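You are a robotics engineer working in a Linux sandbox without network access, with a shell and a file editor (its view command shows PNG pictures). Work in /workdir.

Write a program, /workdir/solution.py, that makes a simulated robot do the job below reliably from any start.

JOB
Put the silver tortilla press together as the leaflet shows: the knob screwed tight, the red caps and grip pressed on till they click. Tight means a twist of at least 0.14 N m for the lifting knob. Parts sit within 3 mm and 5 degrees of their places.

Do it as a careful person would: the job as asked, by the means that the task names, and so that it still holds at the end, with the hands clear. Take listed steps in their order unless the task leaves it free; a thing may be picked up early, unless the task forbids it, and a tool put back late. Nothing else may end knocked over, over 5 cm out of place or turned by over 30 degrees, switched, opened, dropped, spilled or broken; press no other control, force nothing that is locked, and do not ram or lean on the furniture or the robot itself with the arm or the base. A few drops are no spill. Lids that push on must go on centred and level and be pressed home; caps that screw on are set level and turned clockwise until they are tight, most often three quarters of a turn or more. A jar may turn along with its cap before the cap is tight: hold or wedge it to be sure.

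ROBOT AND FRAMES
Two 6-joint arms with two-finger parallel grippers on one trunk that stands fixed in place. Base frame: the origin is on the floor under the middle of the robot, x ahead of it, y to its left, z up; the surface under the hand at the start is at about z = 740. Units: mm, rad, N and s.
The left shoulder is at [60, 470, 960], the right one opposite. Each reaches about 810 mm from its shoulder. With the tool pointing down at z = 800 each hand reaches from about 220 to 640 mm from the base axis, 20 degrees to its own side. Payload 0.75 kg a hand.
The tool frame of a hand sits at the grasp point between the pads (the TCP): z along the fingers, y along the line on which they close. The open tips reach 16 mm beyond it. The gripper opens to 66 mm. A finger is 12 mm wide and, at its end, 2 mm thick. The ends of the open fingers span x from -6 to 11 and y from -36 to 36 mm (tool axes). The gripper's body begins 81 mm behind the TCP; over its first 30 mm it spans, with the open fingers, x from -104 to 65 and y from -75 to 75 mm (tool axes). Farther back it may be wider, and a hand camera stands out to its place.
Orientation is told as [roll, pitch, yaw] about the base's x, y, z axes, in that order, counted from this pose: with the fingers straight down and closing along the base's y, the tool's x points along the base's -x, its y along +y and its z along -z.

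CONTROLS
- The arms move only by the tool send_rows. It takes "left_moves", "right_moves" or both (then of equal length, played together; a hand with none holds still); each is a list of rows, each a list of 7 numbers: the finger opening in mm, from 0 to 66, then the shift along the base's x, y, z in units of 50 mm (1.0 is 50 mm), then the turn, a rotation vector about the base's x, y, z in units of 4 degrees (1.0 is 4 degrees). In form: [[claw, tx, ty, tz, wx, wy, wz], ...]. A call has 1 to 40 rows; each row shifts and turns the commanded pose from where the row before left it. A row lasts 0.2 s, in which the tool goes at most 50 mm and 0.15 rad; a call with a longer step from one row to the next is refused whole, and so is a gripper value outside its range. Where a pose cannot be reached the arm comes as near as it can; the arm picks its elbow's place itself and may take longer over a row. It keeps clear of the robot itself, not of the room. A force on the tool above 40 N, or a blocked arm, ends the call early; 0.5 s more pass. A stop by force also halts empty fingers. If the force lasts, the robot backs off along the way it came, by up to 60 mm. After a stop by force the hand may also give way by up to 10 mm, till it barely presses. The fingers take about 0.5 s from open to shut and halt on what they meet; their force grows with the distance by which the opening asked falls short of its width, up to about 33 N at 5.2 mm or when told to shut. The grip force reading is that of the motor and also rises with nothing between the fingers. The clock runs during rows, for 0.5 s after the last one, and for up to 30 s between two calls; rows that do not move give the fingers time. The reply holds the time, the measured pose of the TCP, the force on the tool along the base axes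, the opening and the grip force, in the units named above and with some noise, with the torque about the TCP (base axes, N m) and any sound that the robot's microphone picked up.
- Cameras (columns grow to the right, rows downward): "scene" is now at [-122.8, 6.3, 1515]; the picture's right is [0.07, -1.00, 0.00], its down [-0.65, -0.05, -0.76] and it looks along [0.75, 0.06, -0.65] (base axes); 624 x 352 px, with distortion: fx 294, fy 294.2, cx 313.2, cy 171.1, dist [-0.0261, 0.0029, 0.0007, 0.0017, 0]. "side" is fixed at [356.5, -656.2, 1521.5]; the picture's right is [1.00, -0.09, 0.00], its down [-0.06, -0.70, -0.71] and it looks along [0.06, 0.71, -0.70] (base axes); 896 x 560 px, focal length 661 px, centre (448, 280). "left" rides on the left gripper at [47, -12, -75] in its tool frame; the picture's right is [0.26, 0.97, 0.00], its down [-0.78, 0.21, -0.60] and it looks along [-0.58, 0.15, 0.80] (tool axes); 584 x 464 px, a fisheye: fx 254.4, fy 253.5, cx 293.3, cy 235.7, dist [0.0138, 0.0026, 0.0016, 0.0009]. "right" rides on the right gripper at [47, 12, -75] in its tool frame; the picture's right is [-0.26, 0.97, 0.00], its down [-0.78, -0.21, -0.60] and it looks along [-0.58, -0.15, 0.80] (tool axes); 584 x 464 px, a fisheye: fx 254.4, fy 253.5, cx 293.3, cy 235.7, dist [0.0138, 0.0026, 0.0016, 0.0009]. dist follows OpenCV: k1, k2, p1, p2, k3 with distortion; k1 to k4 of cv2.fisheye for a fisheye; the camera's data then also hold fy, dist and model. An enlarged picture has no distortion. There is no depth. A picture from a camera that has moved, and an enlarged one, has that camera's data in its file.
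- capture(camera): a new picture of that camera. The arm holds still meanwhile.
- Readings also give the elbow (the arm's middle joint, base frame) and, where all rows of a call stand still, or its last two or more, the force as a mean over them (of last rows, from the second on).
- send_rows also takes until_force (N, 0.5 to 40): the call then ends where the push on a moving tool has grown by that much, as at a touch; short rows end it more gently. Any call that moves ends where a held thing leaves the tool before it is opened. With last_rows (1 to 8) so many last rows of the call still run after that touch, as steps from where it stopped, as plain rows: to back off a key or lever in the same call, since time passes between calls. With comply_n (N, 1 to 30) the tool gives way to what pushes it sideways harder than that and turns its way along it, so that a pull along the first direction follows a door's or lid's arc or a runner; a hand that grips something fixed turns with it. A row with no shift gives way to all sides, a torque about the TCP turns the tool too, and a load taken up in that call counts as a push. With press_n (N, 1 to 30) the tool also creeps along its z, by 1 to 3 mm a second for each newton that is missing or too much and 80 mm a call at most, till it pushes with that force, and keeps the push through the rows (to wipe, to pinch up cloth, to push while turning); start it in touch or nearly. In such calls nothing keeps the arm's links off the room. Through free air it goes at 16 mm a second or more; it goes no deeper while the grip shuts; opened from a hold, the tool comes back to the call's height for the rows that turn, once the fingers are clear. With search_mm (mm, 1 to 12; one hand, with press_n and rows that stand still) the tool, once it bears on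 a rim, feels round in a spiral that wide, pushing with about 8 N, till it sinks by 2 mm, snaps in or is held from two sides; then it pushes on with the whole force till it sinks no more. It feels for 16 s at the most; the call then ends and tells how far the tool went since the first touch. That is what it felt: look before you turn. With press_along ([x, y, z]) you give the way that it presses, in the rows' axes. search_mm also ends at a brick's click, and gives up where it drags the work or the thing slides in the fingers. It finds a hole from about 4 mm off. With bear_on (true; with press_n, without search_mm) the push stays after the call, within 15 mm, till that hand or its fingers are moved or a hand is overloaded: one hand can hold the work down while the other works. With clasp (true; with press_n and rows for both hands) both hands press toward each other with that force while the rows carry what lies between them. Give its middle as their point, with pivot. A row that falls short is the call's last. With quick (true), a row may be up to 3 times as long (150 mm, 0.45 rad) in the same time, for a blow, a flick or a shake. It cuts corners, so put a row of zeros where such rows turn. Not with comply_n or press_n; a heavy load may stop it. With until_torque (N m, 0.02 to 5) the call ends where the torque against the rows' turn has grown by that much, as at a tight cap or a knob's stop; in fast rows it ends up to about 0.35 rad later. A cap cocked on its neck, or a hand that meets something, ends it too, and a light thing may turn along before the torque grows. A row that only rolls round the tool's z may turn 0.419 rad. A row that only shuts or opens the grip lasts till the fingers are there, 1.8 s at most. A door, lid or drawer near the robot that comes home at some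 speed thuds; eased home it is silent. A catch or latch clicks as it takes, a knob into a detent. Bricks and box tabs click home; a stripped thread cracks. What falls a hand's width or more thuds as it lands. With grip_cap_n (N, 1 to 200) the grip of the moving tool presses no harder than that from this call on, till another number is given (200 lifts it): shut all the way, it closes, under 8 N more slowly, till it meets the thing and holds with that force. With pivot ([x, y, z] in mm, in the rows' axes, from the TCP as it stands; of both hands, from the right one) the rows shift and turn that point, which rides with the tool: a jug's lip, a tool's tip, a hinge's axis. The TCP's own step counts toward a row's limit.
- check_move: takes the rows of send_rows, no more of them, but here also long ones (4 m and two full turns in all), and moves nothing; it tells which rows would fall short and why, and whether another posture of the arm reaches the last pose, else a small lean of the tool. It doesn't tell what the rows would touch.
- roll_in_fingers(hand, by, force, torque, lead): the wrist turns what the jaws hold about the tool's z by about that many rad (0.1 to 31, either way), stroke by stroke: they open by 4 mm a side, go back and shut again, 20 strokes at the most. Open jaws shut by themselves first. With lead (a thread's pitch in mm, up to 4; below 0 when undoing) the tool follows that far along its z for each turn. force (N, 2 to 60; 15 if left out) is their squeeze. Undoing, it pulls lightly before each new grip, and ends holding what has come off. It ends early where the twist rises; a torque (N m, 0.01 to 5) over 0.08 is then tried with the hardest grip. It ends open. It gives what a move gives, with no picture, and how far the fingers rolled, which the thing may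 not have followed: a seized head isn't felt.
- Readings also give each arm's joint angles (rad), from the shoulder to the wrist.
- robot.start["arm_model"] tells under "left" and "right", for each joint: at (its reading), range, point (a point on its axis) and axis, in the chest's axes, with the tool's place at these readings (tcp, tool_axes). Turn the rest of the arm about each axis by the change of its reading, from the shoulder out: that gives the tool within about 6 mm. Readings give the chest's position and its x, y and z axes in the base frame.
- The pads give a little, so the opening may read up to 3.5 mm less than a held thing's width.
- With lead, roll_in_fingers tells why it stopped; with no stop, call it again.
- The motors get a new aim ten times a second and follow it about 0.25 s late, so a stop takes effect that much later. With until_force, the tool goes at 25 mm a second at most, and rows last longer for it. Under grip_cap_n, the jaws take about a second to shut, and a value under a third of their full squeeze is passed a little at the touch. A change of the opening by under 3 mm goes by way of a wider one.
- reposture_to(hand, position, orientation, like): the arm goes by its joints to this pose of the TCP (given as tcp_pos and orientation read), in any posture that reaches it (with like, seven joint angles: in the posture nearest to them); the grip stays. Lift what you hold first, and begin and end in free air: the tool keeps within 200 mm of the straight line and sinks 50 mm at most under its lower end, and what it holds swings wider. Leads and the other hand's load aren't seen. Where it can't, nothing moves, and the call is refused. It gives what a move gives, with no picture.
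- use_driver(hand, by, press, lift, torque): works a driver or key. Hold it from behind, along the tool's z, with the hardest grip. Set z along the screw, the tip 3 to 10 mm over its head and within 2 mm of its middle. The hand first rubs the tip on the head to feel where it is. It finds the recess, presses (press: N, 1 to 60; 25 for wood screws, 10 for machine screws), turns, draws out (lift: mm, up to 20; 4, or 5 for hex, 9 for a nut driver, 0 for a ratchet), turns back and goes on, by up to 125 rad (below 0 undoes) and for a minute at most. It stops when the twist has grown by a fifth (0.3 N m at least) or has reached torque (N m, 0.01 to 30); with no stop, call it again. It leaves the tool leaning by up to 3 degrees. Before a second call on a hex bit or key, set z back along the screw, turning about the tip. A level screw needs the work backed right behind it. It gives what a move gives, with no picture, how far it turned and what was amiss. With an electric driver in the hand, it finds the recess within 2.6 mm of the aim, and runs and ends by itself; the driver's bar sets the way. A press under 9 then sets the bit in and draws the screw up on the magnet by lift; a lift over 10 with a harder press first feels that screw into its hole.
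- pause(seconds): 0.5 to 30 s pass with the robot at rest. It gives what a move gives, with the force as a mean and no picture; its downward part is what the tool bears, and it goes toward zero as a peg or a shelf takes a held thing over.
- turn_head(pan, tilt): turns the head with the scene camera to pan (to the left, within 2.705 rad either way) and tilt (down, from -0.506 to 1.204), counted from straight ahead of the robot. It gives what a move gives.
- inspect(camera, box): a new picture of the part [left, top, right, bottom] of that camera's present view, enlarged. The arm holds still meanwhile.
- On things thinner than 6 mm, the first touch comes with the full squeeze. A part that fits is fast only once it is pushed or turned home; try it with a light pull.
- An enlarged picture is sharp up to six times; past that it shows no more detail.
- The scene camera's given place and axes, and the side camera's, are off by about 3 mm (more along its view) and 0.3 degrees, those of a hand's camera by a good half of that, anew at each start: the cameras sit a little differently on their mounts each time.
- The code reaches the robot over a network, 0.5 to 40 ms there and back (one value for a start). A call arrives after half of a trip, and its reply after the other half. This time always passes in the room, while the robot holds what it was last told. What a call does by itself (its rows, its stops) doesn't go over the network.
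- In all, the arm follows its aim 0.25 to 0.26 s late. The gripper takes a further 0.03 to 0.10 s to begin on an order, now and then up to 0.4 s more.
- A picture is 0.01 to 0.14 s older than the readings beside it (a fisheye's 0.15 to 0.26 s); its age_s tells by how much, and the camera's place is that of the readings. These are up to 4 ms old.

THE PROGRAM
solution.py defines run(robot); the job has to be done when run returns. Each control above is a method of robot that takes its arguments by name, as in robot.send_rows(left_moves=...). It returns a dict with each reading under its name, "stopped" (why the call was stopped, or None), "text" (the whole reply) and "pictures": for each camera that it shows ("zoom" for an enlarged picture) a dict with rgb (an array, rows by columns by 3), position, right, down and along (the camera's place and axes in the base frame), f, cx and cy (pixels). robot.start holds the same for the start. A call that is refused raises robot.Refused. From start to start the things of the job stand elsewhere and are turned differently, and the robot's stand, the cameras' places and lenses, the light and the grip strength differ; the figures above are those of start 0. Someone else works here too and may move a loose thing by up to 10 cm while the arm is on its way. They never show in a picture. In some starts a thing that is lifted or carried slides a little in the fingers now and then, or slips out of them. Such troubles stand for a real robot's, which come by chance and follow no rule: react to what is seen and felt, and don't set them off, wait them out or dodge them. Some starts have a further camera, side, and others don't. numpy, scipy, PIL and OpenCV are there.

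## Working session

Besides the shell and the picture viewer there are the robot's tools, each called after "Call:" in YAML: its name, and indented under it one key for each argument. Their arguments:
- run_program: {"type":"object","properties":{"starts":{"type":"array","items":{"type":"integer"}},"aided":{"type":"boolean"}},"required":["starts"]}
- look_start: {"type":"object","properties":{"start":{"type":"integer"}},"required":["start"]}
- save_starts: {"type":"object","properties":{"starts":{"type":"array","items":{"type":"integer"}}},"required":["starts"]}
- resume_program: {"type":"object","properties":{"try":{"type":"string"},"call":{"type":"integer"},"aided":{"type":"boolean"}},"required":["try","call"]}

Start 0 reads:
clock: 0.0
left_tcp_pos: [264.3, 120.1, 1085.7]
left_orientation: [0.009, 0.007, 0.0]
left_contact_force: [-1.0, -0.1, -0.2]
left_wrist_torque: [0.01, -0.03, -0.02]
left_gripper_width: 65.9
left_gripper_force: 0.1
left_joint angles: [1.042, 0.171, 0.0, 1.265, 0.002, 1.716, 1.04]
left_elbow: [115.9, 375.0, 1244.9]
right_tcp_pos: [321.5, -148.5, 1013.1]
right_orientation: [-0.005, 0.005, 0.002]
right_contact_force: [0.5, 0.5, 0.7]
right_wrist_torque: [-0.02, -0.02, 0.04]
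right_gripper_width: 65.9
right_gripper_force: 0.1
right_joint angles: [0.887, 0.197, 0.0, 1.473, 0.002, 1.48, 0.885]
right_elbow: [133.9, -379.1, 1242.2]
chest position: [-0.0, -0.1, 960.2]
chest axes: [[1.0, 0.0, 0.0], [0.0, 1.0, 0.0], [0.0, 0.0, 1.0]]
head pan, tilt: [0.075, 0.714]
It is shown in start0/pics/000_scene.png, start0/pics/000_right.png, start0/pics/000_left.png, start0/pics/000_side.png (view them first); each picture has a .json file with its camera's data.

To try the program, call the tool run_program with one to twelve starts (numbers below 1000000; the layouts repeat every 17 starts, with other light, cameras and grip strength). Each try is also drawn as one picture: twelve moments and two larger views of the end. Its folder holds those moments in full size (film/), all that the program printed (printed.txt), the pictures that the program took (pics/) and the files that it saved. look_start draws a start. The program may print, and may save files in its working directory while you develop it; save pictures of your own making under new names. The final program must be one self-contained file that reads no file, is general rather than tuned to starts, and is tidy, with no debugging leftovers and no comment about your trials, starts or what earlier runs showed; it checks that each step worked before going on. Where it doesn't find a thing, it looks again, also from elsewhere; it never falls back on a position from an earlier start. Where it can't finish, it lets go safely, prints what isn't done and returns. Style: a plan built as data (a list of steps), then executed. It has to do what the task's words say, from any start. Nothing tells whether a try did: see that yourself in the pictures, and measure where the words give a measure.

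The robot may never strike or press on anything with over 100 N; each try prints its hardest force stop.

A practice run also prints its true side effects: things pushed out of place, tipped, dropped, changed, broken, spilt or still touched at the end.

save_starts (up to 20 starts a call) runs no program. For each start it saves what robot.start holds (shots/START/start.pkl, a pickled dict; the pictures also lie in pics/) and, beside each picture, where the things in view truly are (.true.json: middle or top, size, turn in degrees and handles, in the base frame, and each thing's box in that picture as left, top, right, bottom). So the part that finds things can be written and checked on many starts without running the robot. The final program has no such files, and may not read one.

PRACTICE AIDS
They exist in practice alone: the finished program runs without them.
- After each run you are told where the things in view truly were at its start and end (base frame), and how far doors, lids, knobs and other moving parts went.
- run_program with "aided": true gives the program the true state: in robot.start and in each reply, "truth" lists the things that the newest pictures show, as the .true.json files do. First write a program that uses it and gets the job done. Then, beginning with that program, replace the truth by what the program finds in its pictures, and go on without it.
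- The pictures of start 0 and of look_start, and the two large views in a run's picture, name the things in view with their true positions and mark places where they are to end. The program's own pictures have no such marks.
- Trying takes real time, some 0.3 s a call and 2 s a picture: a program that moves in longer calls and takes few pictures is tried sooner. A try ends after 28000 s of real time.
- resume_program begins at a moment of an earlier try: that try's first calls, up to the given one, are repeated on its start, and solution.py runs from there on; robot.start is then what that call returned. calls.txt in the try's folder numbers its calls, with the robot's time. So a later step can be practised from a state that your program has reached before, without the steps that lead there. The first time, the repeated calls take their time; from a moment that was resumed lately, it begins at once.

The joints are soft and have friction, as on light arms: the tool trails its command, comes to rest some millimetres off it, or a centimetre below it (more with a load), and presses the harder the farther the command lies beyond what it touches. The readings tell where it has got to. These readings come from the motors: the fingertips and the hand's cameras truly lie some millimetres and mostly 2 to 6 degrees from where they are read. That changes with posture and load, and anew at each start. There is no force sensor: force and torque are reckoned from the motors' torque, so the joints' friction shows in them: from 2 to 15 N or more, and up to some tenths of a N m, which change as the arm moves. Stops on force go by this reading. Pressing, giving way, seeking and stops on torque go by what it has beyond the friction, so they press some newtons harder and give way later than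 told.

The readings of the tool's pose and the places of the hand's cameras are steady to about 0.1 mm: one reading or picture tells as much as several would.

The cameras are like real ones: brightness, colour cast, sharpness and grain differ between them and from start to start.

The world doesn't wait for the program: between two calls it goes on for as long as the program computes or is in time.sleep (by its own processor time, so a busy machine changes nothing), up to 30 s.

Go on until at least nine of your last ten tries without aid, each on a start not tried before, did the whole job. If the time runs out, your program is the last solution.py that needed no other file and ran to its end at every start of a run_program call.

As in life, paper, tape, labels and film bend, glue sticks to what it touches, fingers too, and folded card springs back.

```bash
cd /workdir; ls -laR . | head -60; for f in start0/pics/*.json; do echo $f; cat $f; echo; done; nproc; free -g; python3 -c "import cv2, scipy, numpy, sys; print(cv2.__version__, scipy.__version__, numpy.__version__, sys.version)"
```

```text
.:
total 16
drwxr-xr-x  4 agent agent 4096 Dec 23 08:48 .
drwxr-xr-x 22 root  root  4096 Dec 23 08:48 ..
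drwxr-xr-x  2 agent agent 4096 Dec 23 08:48 pics
drwxr-xr-x  3 agent agent 4096 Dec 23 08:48 start0

./pics:
total 8
drwxr-xr-x 2 agent agent 4096 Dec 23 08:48 .
drwxr-xr-x 4 agent agent 4096 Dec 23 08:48 ..

./start0:
total 12
drwxr-xr-x 3 agent agent 4096 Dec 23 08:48 .
drwxr-xr-x 4 agent agent 4096 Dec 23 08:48 ..
drwxr-xr-x 2 agent agent 4096 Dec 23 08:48 pics

./start0/pics:
total 1808
drwxr-xr-x 2 agent agent   4096 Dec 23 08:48 .
drwxr-xr-x 3 agent agent   4096 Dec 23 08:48 ..
-rw-r--r-- 1 agent agent    270 Jan  1  1970 000_left.json
-rw-r--r-- 1 agent agent 405014 Jan  1  1970 000_left.png
-rw-r--r-- 1 agent agent    271 Jan  1  1970 000_right.json
-rw-r--r-- 1 agent agent 363585 Jan  1  1970 000_right.png
-rw-r--r-- 1 agent agent    271 Jan  1  1970 000_scene.json
-rw-r--r-- 1 agent agent 328719 Jan  1  1970 000_scene.png
-rw-r--r-- 1 agent agent    196 Jan  1  1970 000_side.json
-rw-r--r-- 1 agent agent 721252 Jan  1  1970 000_side.png
start0/pics/000_left.json
{"position": [218.0, 106.8, 1160.8], "right": [-0.2548, 0.967, 0.0099], "down": [0.7799, 0.1994, 0.5932], "along": [0.5717, 0.1588, -0.8049], "f": 254.4, "cx": 293.3, "cy": 235.7, "fy": 253.5, "dist": [0.0138, 0.0026, 0.0016, 0.0009], "model": "fisheye", "age_s": 0.243}
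start0/pics/000_right.json
{"position": [275.1, -135.6, 1089.0], "right": [0.2545, 0.9671, -0.0058], "down": [0.7794, -0.2015, 0.5932], "along": [0.5725, -0.1555, -0.805], "f": 254.4, "cx": 293.3, "cy": 235.7, "fy": 253.5, "dist": [0.0138, 0.0026, 0.0016, 0.0009], "model": "fisheye", "age_s": 0.2}
start0/pics/000_scene.json
{"position": [-122.8, 6.3, 1515.0], "right": [0.075, -0.9972, 0.0], "down": [-0.6522, -0.049, -0.7564], "along": [0.7543, 0.0567, -0.6541], "f": 294.0, "cx": 313.2, "cy": 171.1, "fy": 294.2, "dist": [-0.0261, 0.0029, 0.0007, 0.0017, 0], "model": "radial", "age_s": 0.044}
start0/pics/000_side.json
{"position": [356.5, -656.2, 1521.5], "right": [0.9961, -0.0878, 0.0], "down": [-0.0618, -0.7005, -0.711], "along": [0.0625, 0.7083, -0.7032], "f": 660.6, "cx": 448.0, "cy": 280.0, "age_s": 0.076}
2
               total        used        free      shared  buff/cache   available
Mem:               3           0           3           0           0           3
Swap:              0           0           0
4.12.0 1.16.1 2.3.5 3.13.15 (main, Aug  5 2026, 12:25:43) [GCC 15.3.0]
```

View /workdir/start0/pics/000_scene.png

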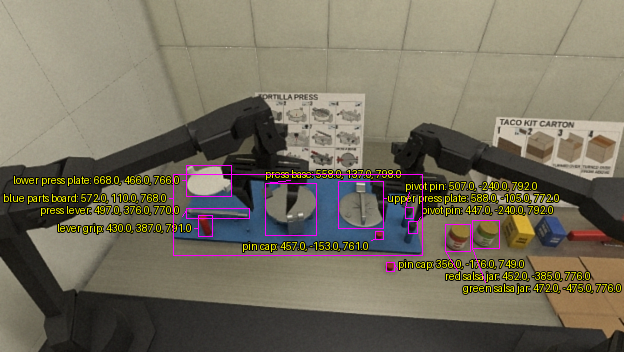

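View /workdir/start0/pics/000_side.png

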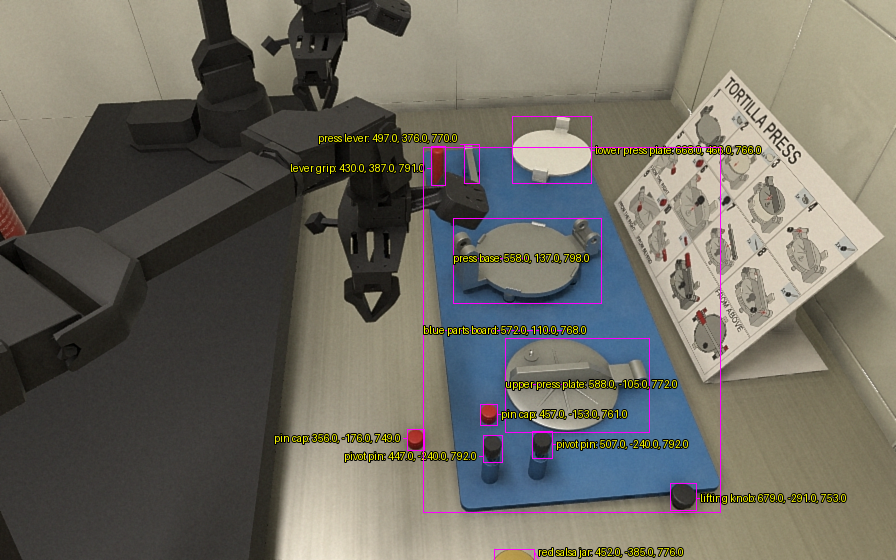

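View /workdir/start0/pics/000_left.png

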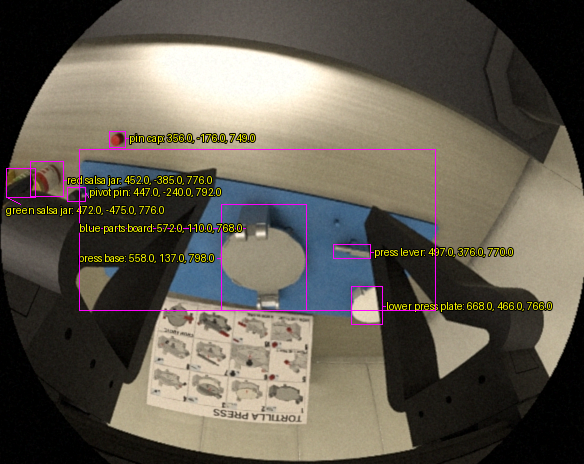

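View /workdir/start0/pics/000_right.png

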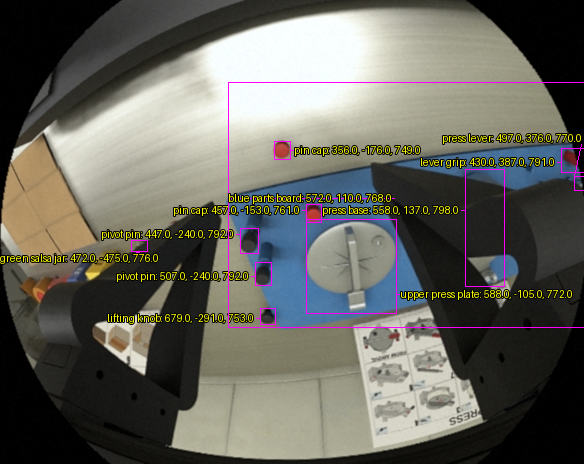

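Call:
save_starts:
  starts: [0,1,2,3,4,5,6,7,8,9,10,11,12,13,14,15,16]

```text
shots/0: start.pkl, pics/000_scene.true.json, pics/000_right.true.json, pics/000_left.true.json, pics/000_side.true.json
shots/1: start.pkl, pics/000_scene.true.json, pics/000_right.true.json, pics/000_left.true.json, pics/000_side.true.json
shots/2: start.pkl, pics/000_scene.true.json, pics/000_right.true.json, pics/000_left.true.json, pics/000_side.true.json
shots/3: start.pkl, pics/000_scene.true.json, pics/000_right.true.json, pics/000_left.true.json, pics/000_side.true.json
shots/4: start.pkl, pics/000_scene.true.json, pics/000_right.true.json, pics/000_left.true.json, pics/000_side.true.json
shots/5: start.pkl, pics/000_scene.true.json, pics/000_right.true.json, pics/000_left.true.json, pics/000_side.true.json
shots/6: start.pkl, pics/000_scene.true.json, pics/000_right.true.json, pics/000_left.true.json, pics/000_side.true.json
shots/7: start.pkl, pics/000_scene.true.json, pics/000_right.true.json, pics/000_left.true.json, pics/000_side.true.json
shots/8: start.pkl, pics/000_scene.true.json, pics/000_right.true.json, pics/000_left.true.json, pics/000_side.true.json
shots/9: start.pkl, pics/000_scene.true.json, pics/000_right.true.json, pics/000_left.true.json, pics/000_side.true.json
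shots/10: start.pkl, pics/000_scene.true.json, pics/000_right.true.json, pics/000_left.true.json, pics/000_side.true.json
shots/11: start.pkl, pics/000_scene.true.json, pics/000_right.true.json, pics/000_left.true.json, pics/000_side.true.json
shots/12: start.pkl, pics/000_scene.true.json, pics/000_right.true.json, pics/000_left.true.json, pics/000_side.true.json
shots/13: start.pkl, pics/000_scene.true.json, pics/000_right.true.json, pics/000_left.true.json, pics/000_side.true.json
shots/14: start.pkl, pics/000_scene.true.json, pics/000_right.true.json, pics/000_left.true.json, pics/000_side.true.json
shots/15: start.pkl, pics/000_scene.true.json, pics/000_right.true.json, pics/000_left.true.json, pics/000_side.true.json
shots/16: start.pkl, pics/000_scene.true.json, pics/000_right.true.json, pics/000_left.true.json, pics/000_side.true.json
```

```bash
cd /workdir; cat > solution.py <<'EOF'
import numpy as np
def run(robot):
    s = robot.start
    print({k: v for k, v in s.items() if k != 'pictures'})
    for box in ([250,85,370,175],[250,90,310,135],[305,90,365,135],[250,130,310,175],[305,130,365,175]):
        r = robot.inspect(camera='scene', box=box)
    print(r['text'])
    for box in ([600,60,896,390],[440,200,620,320],[490,325,660,445],[500,105,610,195],[420,135,500,195],[395,395,565,490],[650,470,720,520]):
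        r = robot.inspect(camera='side', box=box)
    for box in ([140,295,320,430],[215,200,315,315]):
        r = robot.inspect(camera='left', box=box)
    print({k: v for k, v in r['pictures']['zoom'].items() if k != 'rgb'}, r['pictures']['zoom']['rgb'].shape)
EOF
```

```text
(no output)
```

Call:
run_program:
  starts: [0]
  aided: true

```text
start 0: the program ran to its end; ended at 0 s after 14 calls; force stops 0; side effects: none; picture: runs/002_start0/film.png
truly, at the start (base frame, mm): press base middle [558.0, 137.0, 798.0], turned -74.0 degrees; lower press plate middle [668.0, 466.0, 766.0], turned -115.0 degrees; upper press plate middle [588.0, -105.0, 772.0], turned -90.0 degrees; press lever middle [497.0, 376.0, 770.0], turned -180.0 degrees; pivot pin middle [447.0, -240.0, 792.0], turned -90.0 degrees; pivot pin middle [507.0, -240.0, 792.0], turned -90.0 degrees; pin cap middle [356.0, -176.0, 749.0], turned 55.0 degrees; pin cap middle [457.0, -153.0, 761.0], turned -89.0 degrees; lever grip middle [430.0, 387.0, 791.0], turned -92.0 degrees; lifting knob middle [679.0, -291.0, 753.0], turned 86.0 degrees; red salsa jar middle [452.0, -385.0, 776.0], turned -100.0 degrees; green salsa jar middle [472.0, -475.0, 776.0], turned -98.0 degrees; blue parts board middle [572.0, 110.0, 768.0], turned -90.0 degrees
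truly, at the end (base frame, mm): press base middle [558.0, 137.0, 798.0], turned -74.0 degrees; lower press plate middle [668.0, 466.0, 766.0], turned -115.0 degrees; upper press plate middle [588.0, -105.0, 772.0], turned -90.0 degrees; press lever middle [497.0, 376.0, 770.0], turned -180.0 degrees; pivot pin middle [447.0, -240.0, 792.0], turned -90.0 degrees; pivot pin middle [507.0, -240.0, 792.0], turned -90.0 degrees; pin cap middle [356.0, -176.0, 749.0], turned 55.0 degrees; pin cap middle [457.0, -153.0, 761.0], turned -89.0 degrees; lever grip middle [430.0, 387.0, 791.0], turned -92.0 degrees; lifting knob middle [679.0, -291.0, 753.0], turned 86.0 degrees; red salsa jar middle [452.0, -385.0, 776.0], turned -100.0 degrees; green salsa jar middle [472.0, -475.0, 776.0], turned -98.0 degrees; blue parts board middle [572.0, 110.0, 768.0], turned -90.0 degrees
ip', 'centre': [430.0, 387.0, 791.0], 'size': [25.0, 25.0, 78.0], 'yaw': -92.0, 'tilt': 0, 'foot_top_z': [752.0, 830.0]}, {'name': 'lifting knob', 'centre': [679.0, -291.0, 753.0], 'size': [30.0, 30.0, 27.0], 'yaw': 86.0, 'tilt': 0, 'foot_top_z': [740.0, 767.0]}, {'name': 'red salsa jar', 'centre': [452.0, -385.0, 776.0], 'size': [54.0, 54.0, 72.0], 'yaw': -100.0, 'tilt': 0, 'foot_top_z': [740.0, 812.0]}, {'name': 'green salsa jar', 'centre': [472.0, -475.0, 776.0], 'size': [54.0, 54.0, 72.0], 'yaw': -98.0, 'tilt': 0, 'foot_top_z': [740.0, 812.0]}, {'name': 'blue parts board', 'centre': [572.0, 110.0, 768.0], 'size': [780.0, 330.0, 57.0], 'yaw': -90.0, 'tilt': 0, 'foot_top_z': [740.0, 797.0]}], 'arm_model': {'left': {'at': [1.04144, 0.17174, 0.0, 1.26519, 0.00209, 1.71531, 1.04039], 'range': [[-3.05433, 3.05433], [-1.81514, 1.22173], [0.0, 0.0], [0.03491, 3.10669], [-3.05433, 3.05433], [-1.8326, 2.19911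], [-3.05433, 3.05433]], 'point': [[60.0, 470.0, -48.0], [60.0, 470.0, 0.0], [60.0, 470.0, 0.0], [115.5, 375.1, 285.4], [215.6, 204.0, 312.1], [265.6, 118.4, 325.4], [264.9, 119.3, 220.7]], 'axis': [[0.0, 0.0, -1.0], [0.8632, 0.5049, 0.0], [0.0, 0.0, 0.0], [0.8632, 0.5049, 0.0], [-0.5004, 0.8555, -0.1333], [0.8633, 0.5047, -0.002], [0.0072, -0.0083, 0.9999]], 'slides': [False, False, False, False, False, False, False], 'tcp': [264.3, 120.1, 125.7], 'tool_axes': [[-1.0, 0.0006, 0.0064], [0.0006, 1.0, 0.0083], [-0.0064, 0.0083, -0.9999]]}, 'right': {'at': [0.88733, 0.1974, 0.0, 1.47236, 0.00157, 1.47934, 0.88453], 'range': [[-3.05433, 3.05433], [-1.81514, 1.22173], [0.0, 0.0], [0.03491, 3.10669], [-3.05433, 3.05433], [-1.8326, 2.19911], [-3.05433, 3.05433]], 'point': [[60.0, -470.0, -48.1], [60.0, -470.0, 0.0], [60.0, -470.0, 0.0], [134.0, -379.1, 282.5], [259.7, -224.8, 262.7], [322.5, -147.6, 252.8], [321.9, -148.1, 148.1]], 'axis': [[0.0, 0.0, 1.0], [-0.7754, 0.6314, 0.0], [0.0, 0.0, 0.0], [-0.7754, 0.6314, 0.0], [0.6283, 0.7716, -0.0989], [-0.7753, 0.6315, 0.0016], [-0.0061, -0.005, -1.0]], 'slides': [False, False, False, False, False, False, False], 'tcp': [321.4, -148.6, 53.1], 'tool_axes': [[-1.0, -0.0019, 0.0053], [-0.002, 1.0, -0.0049], [-0.0053, -0.005, -1.0]]}}}
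7.79 times; it has an f, cx and cy of its own
{'position': array([ 218. ,  106.8, 1160.8]), 'right': array([-0.2548,  0.967 ,  0.0099]), 'down': array([0.7799, 0.1994, 0.5932]), 'along': array([ 0.5717,  0.1588, -0.8049]), 'f': 1217.8, 'cx': 437.8, 'cy': 177.6, 'age_s': 0.238} (584, 584, 3)
```

```bash
cd /workdir; ls -R runs | head -80; cat runs/002_start0/calls.txt; cat shots/0/pics/000_side.true.json; head -c 3000 runs/002_start0/printed.txt
```

```text
runs:
002_start0

runs/002_start0:
calls.txt
film
film.png
pics
printed.txt
solution.py

runs/002_start0/film:
00_0s.png
01_0s.png
02_0s.png
03_0s.png
04_0s.png
05_0s.png
06_0s.png
07_0s.png
08_0s.png
09_0s.png
10_0s.png
11_0s.png

runs/002_start0/pics:
000_left.json
000_left.png
000_right.json
000_right.png
000_scene.json
000_scene.png
000_side.json
000_side.png
001_zoom.json
001_zoom.png
002_zoom.json
002_zoom.png
003_zoom.json
003_zoom.png
004_zoom.json
004_zoom.png
005_zoom.json
005_zoom.png
006_zoom.json
006_zoom.png
007_zoom.json
007_zoom.png
008_zoom.json
008_zoom.png
009_zoom.json
009_zoom.png
010_zoom.json
010_zoom.png
011_zoom.json
011_zoom.png
012_zoom.json
012_zoom.png
013_zoom.json
013_zoom.png
014_zoom.json
014_zoom.png
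1 0.1 s inspect
2 0.1 s inspect
3 0.1 s inspect
4 0.1 s inspect
5 0.1 s inspect
6 0.1 s inspect
7 0.1 s inspect
8 0.1 s inspect
9 0.2 s inspect
10 0.2 s inspect
11 0.2 s inspect
12 0.2 s inspect
13 0.2 s inspect
14 0.3 s inspect
{"time_s": 0.0, "things": [{"name": "press base", "centre": [558.0, 137.0, 798.0], "size": [172.0, 246.0, 93.0], "yaw": -74.0, "tilt": 0, "foot_top_z": [752.0, 845.0], "box": [453, 218, 601, 303]}, {"name": "lower press plate", "centre": [668.0, 466.0, 766.0], "size": [206.0, 160.0, 28.0], "yaw": -115.0, "tilt": 0, "foot_top_z": [752.0, 780.0], "box": [512, 116, 591, 183]}, {"name": "upper press plate", "centre": [588.0, -105.0, 772.0], "size": [160.0, 201.0, 40.0], "yaw": -90.0, "tilt": 0, "foot_top_z": [752.0, 792.0], "box": [505, 338, 649, 432]}, {"name": "press lever", "centre": [497.0, 376.0, 770.0], "size": [16.0, 22.0, 211.0], "yaw": -180.0, "tilt": 90, "foot_top_z": [759.0, 781.0], "box": [464, 144, 479, 183]}, {"name": "pivot pin", "centre": [447.0, -240.0, 792.0], "size": [22.0, 22.0, 80.0], "yaw": -90.0, "tilt": 180, "foot_top_z": [752.0, 832.0], "box": [483, 435, 502, 462]}, {"name": "pivot pin", "centre": [507.0, -240.0, 792.0], "size": [22.0, 22.0, 80.0], "yaw": -90.0, "tilt": 180, "foot_top_z": [752.0, 832.0], "box": [532, 431, 552, 458]}, {"name": "pin cap", "centre": [356.0, -176.0, 749.0], "size": [22.0, 22.0, 18.0], "yaw": 55.0, "tilt": 0, "foot_top_z": [740.0, 758.0], "box": [407, 429, 424, 450]}, {"name": "pin cap", "centre": [457.0, -153.0, 761.0], "size": [22.0, 22.0, 18.0], "yaw": -89.0, "tilt": 0, "foot_top_z": [752.0, 770.0], "box": [480, 404, 497, 425]}, {"name": "lever grip", "centre": [430.0, 387.0, 791.0], "size": [25.0, 25.0, 78.0], "yaw": -92.0, "tilt": 0, "foot_top_z": [752.0, 830.0], "box": [431, 146, 445, 185]},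 {"name": "lifting knob", "centre": [679.0, -291.0, 753.0], "size": [30.0, 30.0, 27.0], "yaw": 86.0, "tilt": 0, "foot_top_z": [740.0, 767.0], "box": [670, 483, 696, 510]}, {"name": "red salsa jar", "centre": [452.0, -385.0, 776.0], "size": [54.0, 54.0, 72.0], "yaw": -100.0, "tilt": 0, "foot_top_z": [740.0, 812.0], "box": [494, 549, 534, 560]}, {"name": "green salsa jar", "centre": [472.0, -475.0, 776.0], "size": [54.0, 54.0, 72.0], "yaw": -98.0, "tilt": 0, "foot_top_z": [740.0, 812.0]}, {"name": "blue parts board", "centre": [572.0, 110.0, 768.0], "size": [780.0, 330.0, 57.0], "yaw": -90.0, "tilt": 0, "foot_top_z": [740.0, 797.0], "box": [423, 147, 720, 512]}]}{'stopped': None, 'text': 'clock: 0.0\nleft_tcp_pos: [264.3, 120.1, 1085.7]\nleft_orientation: [0.009, 0.007, 0.0]\nleft_contact_force: [-1.0, -0.1, -0.2]\nleft_wrist_torque: [0.01, -0.03, -0.02]\nleft_gripper_width: 65.9\nleft_gripper_force: 0.1\nleft_joint angles: [1.042, 0.171, 0.0, 1.265, 0.002, 1.716, 1.04]\nleft_elbow: [115.9, 375.0, 1244.9]\nright_tcp_pos: [321.5, -148.5, 1013.1]\nright_orientation: [-0.005, 0.005, 0.002]\nright_contact_force: [0.5, 0.5, 0.7]\nright_wrist_torque: [-0.02, -0.02, 0.04]\nright_gripper_width: 65.9\nright_gripper_force: 0.1\nright_joint angles: [0.887, 0.197, 0.0, 1.473, 0.002, 1.48, 0.885]\nright_elbow: [133.9, -379.1, 1242.2]\nchest position: [-0.0, -0.1, 960.2]\nchest axes: [[1.0, 0.0, 0.0], [0.0, 1.0, 0.0], [0.0, 0.0, 1.0]]\nhead pan, tilt: [0.075, 0.714]', 'clock': 0.0, 'left_tcp_pos': [264.3, 120.1, 1085.7], 'left_orientation': [0.009, 0.007, 0.0], 'left_contact_force': [-1.0, -0.1, -0.2], 'left_wrist_torque': [0.01, -0.03, -0.02], 'left_gripper_width': 65.9, 'left_gripper_force': 0.1, 'left_joint angles': [1.042, 0.171, 0.0, 1.265, 0.002, 1.716, 1.04], 'left_elbow': [115.9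, 375.0, 1244.9], 'right_tcp_pos': [321.5, -148.5, 1013.1], 'right_orientation': [-0.005, 0.005, 0.002], 'right_contact_force': [0.5, 0.5, 0.7], 'right_wrist_torque': [-0.02, -0.02, 0.04], 'right_gripper_width': 65.9, 'right_gripper_force': 0.1, 'right_joint angles': [0.887, 0.197, 0.0, 1.473, 0.002, 1.48, 0.885], 'right_elbow': [133.9, -379.1, 1242.2], 'chest position': [-0.0, -0.1, 960.2], 'chest axes': [[1.0, 0.0, 0.0], [0.0, 1.0, 0.0], [0.0, 0.0, 1.0]], 'head pan, tilt': [0.075, 0.714], 'truth': [{'name': 'press base', 'centre': [558.0, 137.0, 798.0], 'size': [172.0, 246.0, 93.0], 'yaw': -74.0, 'tilt': 0, 'foot_top_z': [752.0, 845.0]}, {'name': 'lower press plate', 'centre': [668.0, 466.0, 766.0], 'size': [206.0, 160.0, 28.0], 'yaw': -115.0, 'tilt': 0, 'foot_top_z': [752.0, 780.0]}, {'name': 'upper press plate', 'centre': [588.0, -105.0, 772.0], 'size': [160.0, 201.0, 40.0], 'yaw': -90.0, 'tilt': 0, 'foot_top_z': [752.0, 792.0]}, {'name': 'press lever', 'centre': [497.0, 376.0, 770.0], 'size': [16.0, 22.0, 211.0], 'yaw': -180.0, 'tilt': 90, 'foot_top_z': [759.0, 781.0]}, {'name': 'pivot pin', 'centre': [447.0, -240.0, 792.0], 'size': [22.0, 22.0, 80.0], 'yaw': -90.0, 'tilt': 180, 'foot_top_z': [752.0, 832.0]}, {'name': 'pivot pin', 'centre': [507.0, -240.0, 792.0], 'size': [22.0, 22.0, 80.0], 'yaw': -90.0, 'tilt': 180, 'foot_top_z': [752.0, 832.0]}, {'name': 'pin cap', 'centre': [356.0, -176.0, 749.0], 'size': [22.0, 22.0, 18.0], 'yaw': 55.0, 'tilt': 0, 'foot_top_z': [740.0, 758.0]}, {'name': 'pin cap', 'centre': [457.0, -153.0, 761.0], 'size': [22.0, 22.0, 18.0], 'yaw': -89.0, 'tilt': 0, 'foot_top_z': [752.0, 770.0]}, {'name': 'lever grip', 'centre': [430.0, 387.0, 791.0], 'size': [25.0, 25.0, 78.0], 'yaw': -92.0, 'tilt': 0, 'foot_top_z': [752.0, 830.0]}, {'name': 'lifting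 knob', 'centre': [679.0, -291.0, 753.0], 'size': [30.0, 30.
```

View /workdir/runs/002_start0/pics/006_zoom.png

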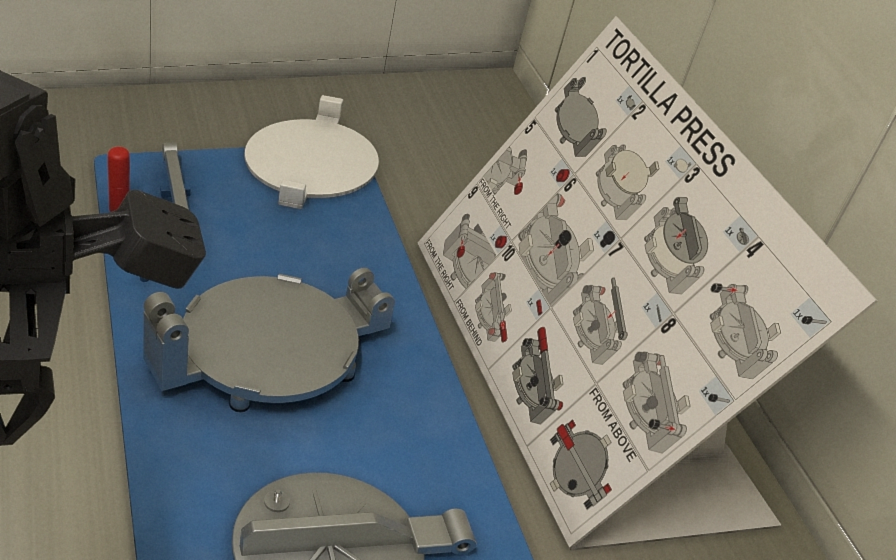

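View /workdir/runs/002_start0/pics/013_zoom.png

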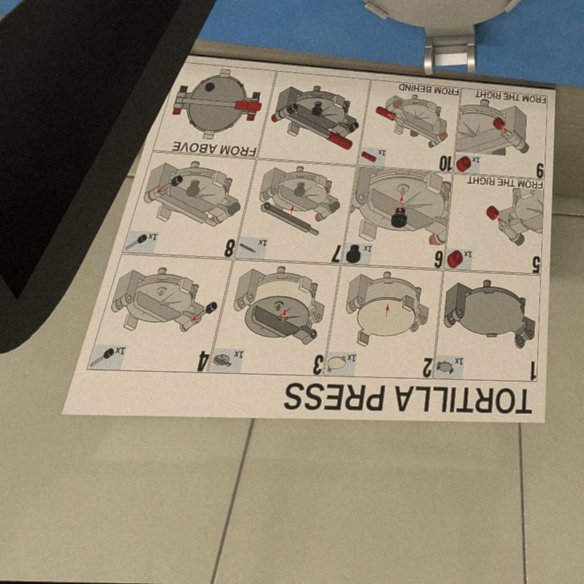

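View /workdir/runs/002_start0/pics/007_zoom.png

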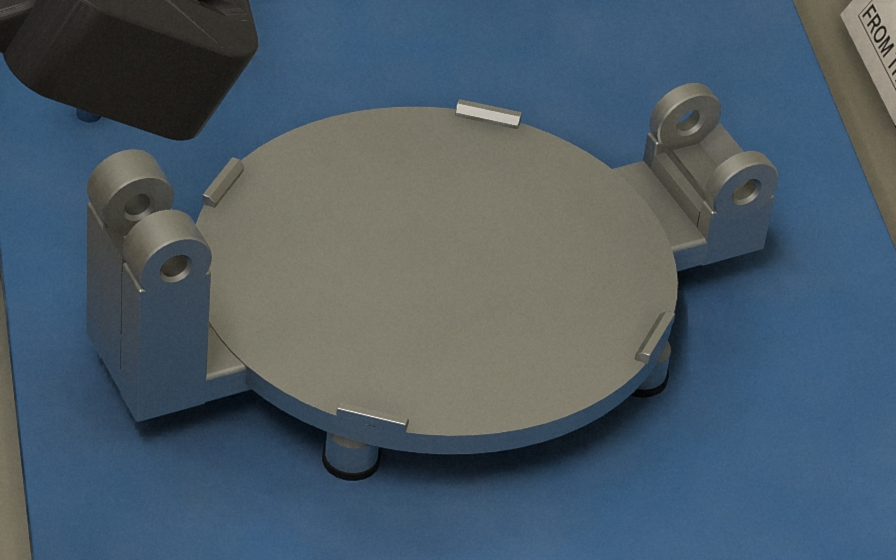

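View /workdir/runs/002_start0/pics/008_zoom.png

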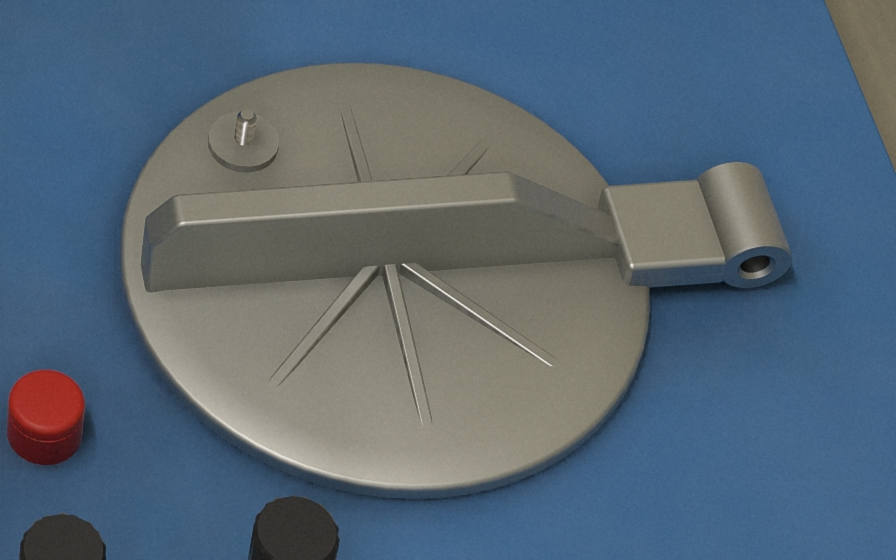

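View /workdir/runs/002_start0/film.png

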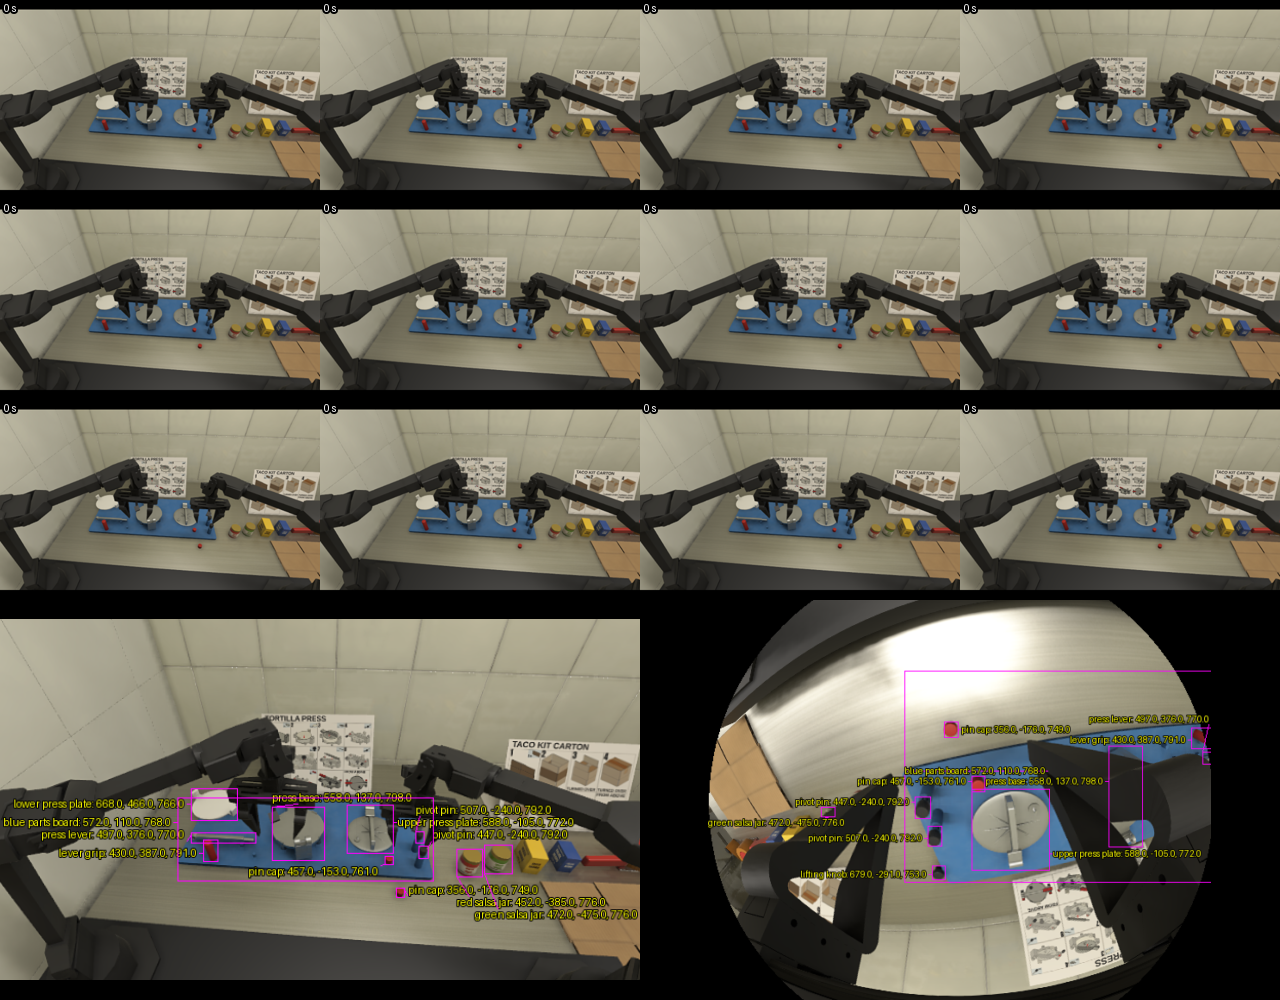

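```bash
cd /workdir; python3 - <<'EOF'
import json,glob,pickle
import numpy as np
for s in range(17):
    th={}
    allt=[]
    for f in glob.glob(f'shots/{s}/pics/*.true.json'):
        for t in json.load(open(f))['things']:
            key=(t['name'],tuple(t['centre']))
            th[key]=t
    d=pickle.load(open(f'shots/{s}/start.pkl','rb'))
    print('start',s, list(d['pictures'].keys()), d['left_tcp_pos'], d['right_tcp_pos'], d['chest position'], d['head pan, tilt'])
    for k in sorted(th):
        t=th[k]
        print('   ',t['name'],t['centre'],t['yaw'],t['tilt'],t['size'] if s<2 else '')
EOF
python3 - <<'EOF'
import cv2,numpy as np
ims=[cv2.imread(f'/workdir/runs/002_start0/pics/{i:03d}_zoom.png') for i in (9,10,11,12)]
ims=[cv2.resize(i,(640,int(640*i.shape[0]/i.shape[1]))) for i in ims]
H=max(i.shape[0] for i in ims)
ims=[np.pad(i,((0,H-i.shape[0]),(0,0),(0,0))) for i in ims]
cv2.imwrite('/workdir/pics/a.png',np.vstack([np.hstack(ims[:2]),np.hstack(ims[2:])]))
EOF
```

```text
start 0 ['scene', 'right', 'left', 'side'] [264.3, 120.1, 1085.7] [321.5, -148.5, 1013.1] [-0.0, -0.1, 960.2] [0.075, 0.714]
    blue parts board [572.0, 110.0, 768.0] -90.0 0 [780.0, 330.0, 57.0]
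    green salsa jar [472.0, -475.0, 776.0] -98.0 0 [54.0, 54.0, 72.0]
    lever grip [430.0, 387.0, 791.0] -92.0 0 [25.0, 25.0, 78.0]
    lifting knob [679.0, -291.0, 753.0] 86.0 0 [30.0, 30.0, 27.0]
    lower press plate [668.0, 466.0, 766.0] -115.0 0 [206.0, 160.0, 28.0]
    pin cap [356.0, -176.0, 749.0] 55.0 0 [22.0, 22.0, 18.0]
    pin cap [457.0, -153.0, 761.0] -89.0 0 [22.0, 22.0, 18.0]
    pivot pin [447.0, -240.0, 792.0] -90.0 180 [22.0, 22.0, 80.0]
    pivot pin [507.0, -240.0, 792.0] -90.0 180 [22.0, 22.0, 80.0]
    press base [558.0, 137.0, 798.0] -74.0 0 [172.0, 246.0, 93.0]
    press lever [497.0, 376.0, 770.0] -180.0 90 [16.0, 22.0, 211.0]
    red salsa jar [452.0, -385.0, 776.0] -100.0 0 [54.0, 54.0, 72.0]
    upper press plate [588.0, -105.0, 772.0] -90.0 0 [160.0, 201.0, 40.0]
start 1 ['scene', 'right', 'left', 'side'] [333.4, 121.1, 1026.7] [339.8, -99.2, 982.7] [-0.1, 0.1, 959.9] [0.337, 0.925]
    blue parts board [572.0, 160.0, 768.0] -90.0 0 [780.0, 330.0, 57.0]
    green salsa jar [472.0, -425.0, 776.0] -98.0 0 [54.0, 54.0, 72.0]
    lever grip [370.0, 168.0, 779.0] 34.0 0 [25.0, 25.0, 78.0]
    lifting knob [385.0, 42.0, 753.0] 104.0 0 [30.0, 30.0, 27.0]
    lower press plate [640.0, 357.0, 766.0] -176.0 0 [206.0, 160.0, 28.0]
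    pin cap [385.0, -120.0, 749.0] 111.0 0 [22.0, 22.0, 18.0]
    pin cap [541.0, -270.0, 749.0] -171.0 0 [22.0, 22.0, 18.0]
    pivot pin [447.0, -190.0, 792.0] -90.0 180 [22.0, 22.0, 80.0]
    pivot pin [507.0, -190.0, 792.0] -90.0 180 [22.0, 22.0, 80.0]
    press base [572.0, 160.0, 798.0] -90.0 0 [172.0, 246.0, 93.0]
    press lever [497.0, 426.0, 770.0] -180.0 90 [16.0, 22.0, 211.0]
    red salsa jar [452.0, -335.0, 776.0] -100.0 0 [54.0, 54.0, 72.0]
    upper press plate [588.0, -55.0, 772.0] -90.0 0 [160.0, 201.0, 40.0]
start 2 ['scene', 'right', 'left', 'side'] [329.5, 129.8, 1012.2] [334.4, -116.0, 982.9] [0.1, 0.0, 959.9] [-0.094, 0.883]
    blue parts board [572.0, 160.0, 768.0] -90.0 0 
    green salsa jar [472.0, -425.0, 776.0] -98.0 0 
    lever grip [624.0, 295.0, 791.0] 78.0 0 
    lifting knob [347.0, 116.0, 753.0] -7.0 0 
    lower press plate [627.0, 462.0, 766.0] -81.0 0 
    pin cap [447.0, -266.0, 749.0] -147.0 180 
    pin cap [481.0, -24.0, 761.0] -50.0 0 
    pivot pin [447.0, -190.0, 792.0] -90.0 180 
    pivot pin [507.0, -190.0, 792.0] -90.0 180 
    press base [572.0, 160.0, 798.0] -90.0 0 
    press lever [497.0, 426.0, 770.0] -180.0 90 
    red salsa jar [452.0, -335.0, 776.0] -100.0 0 
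    upper press plate [639.0, -44.0, 772.0] -94.0 0 
start 3 ['scene', 'right', 'left', 'side'] [319.1, 153.2, 1028.4] [316.4, -728.7, 1058.9] [-0.0, 0.0, 960.0] [0.075, 0.843]
    brown carton [347.0, -745.0, 742.0] -90.0 0 Traceback (most recent call last):
  File "<stdin>", line 14, in <module>
KeyError: 'yaw'
```

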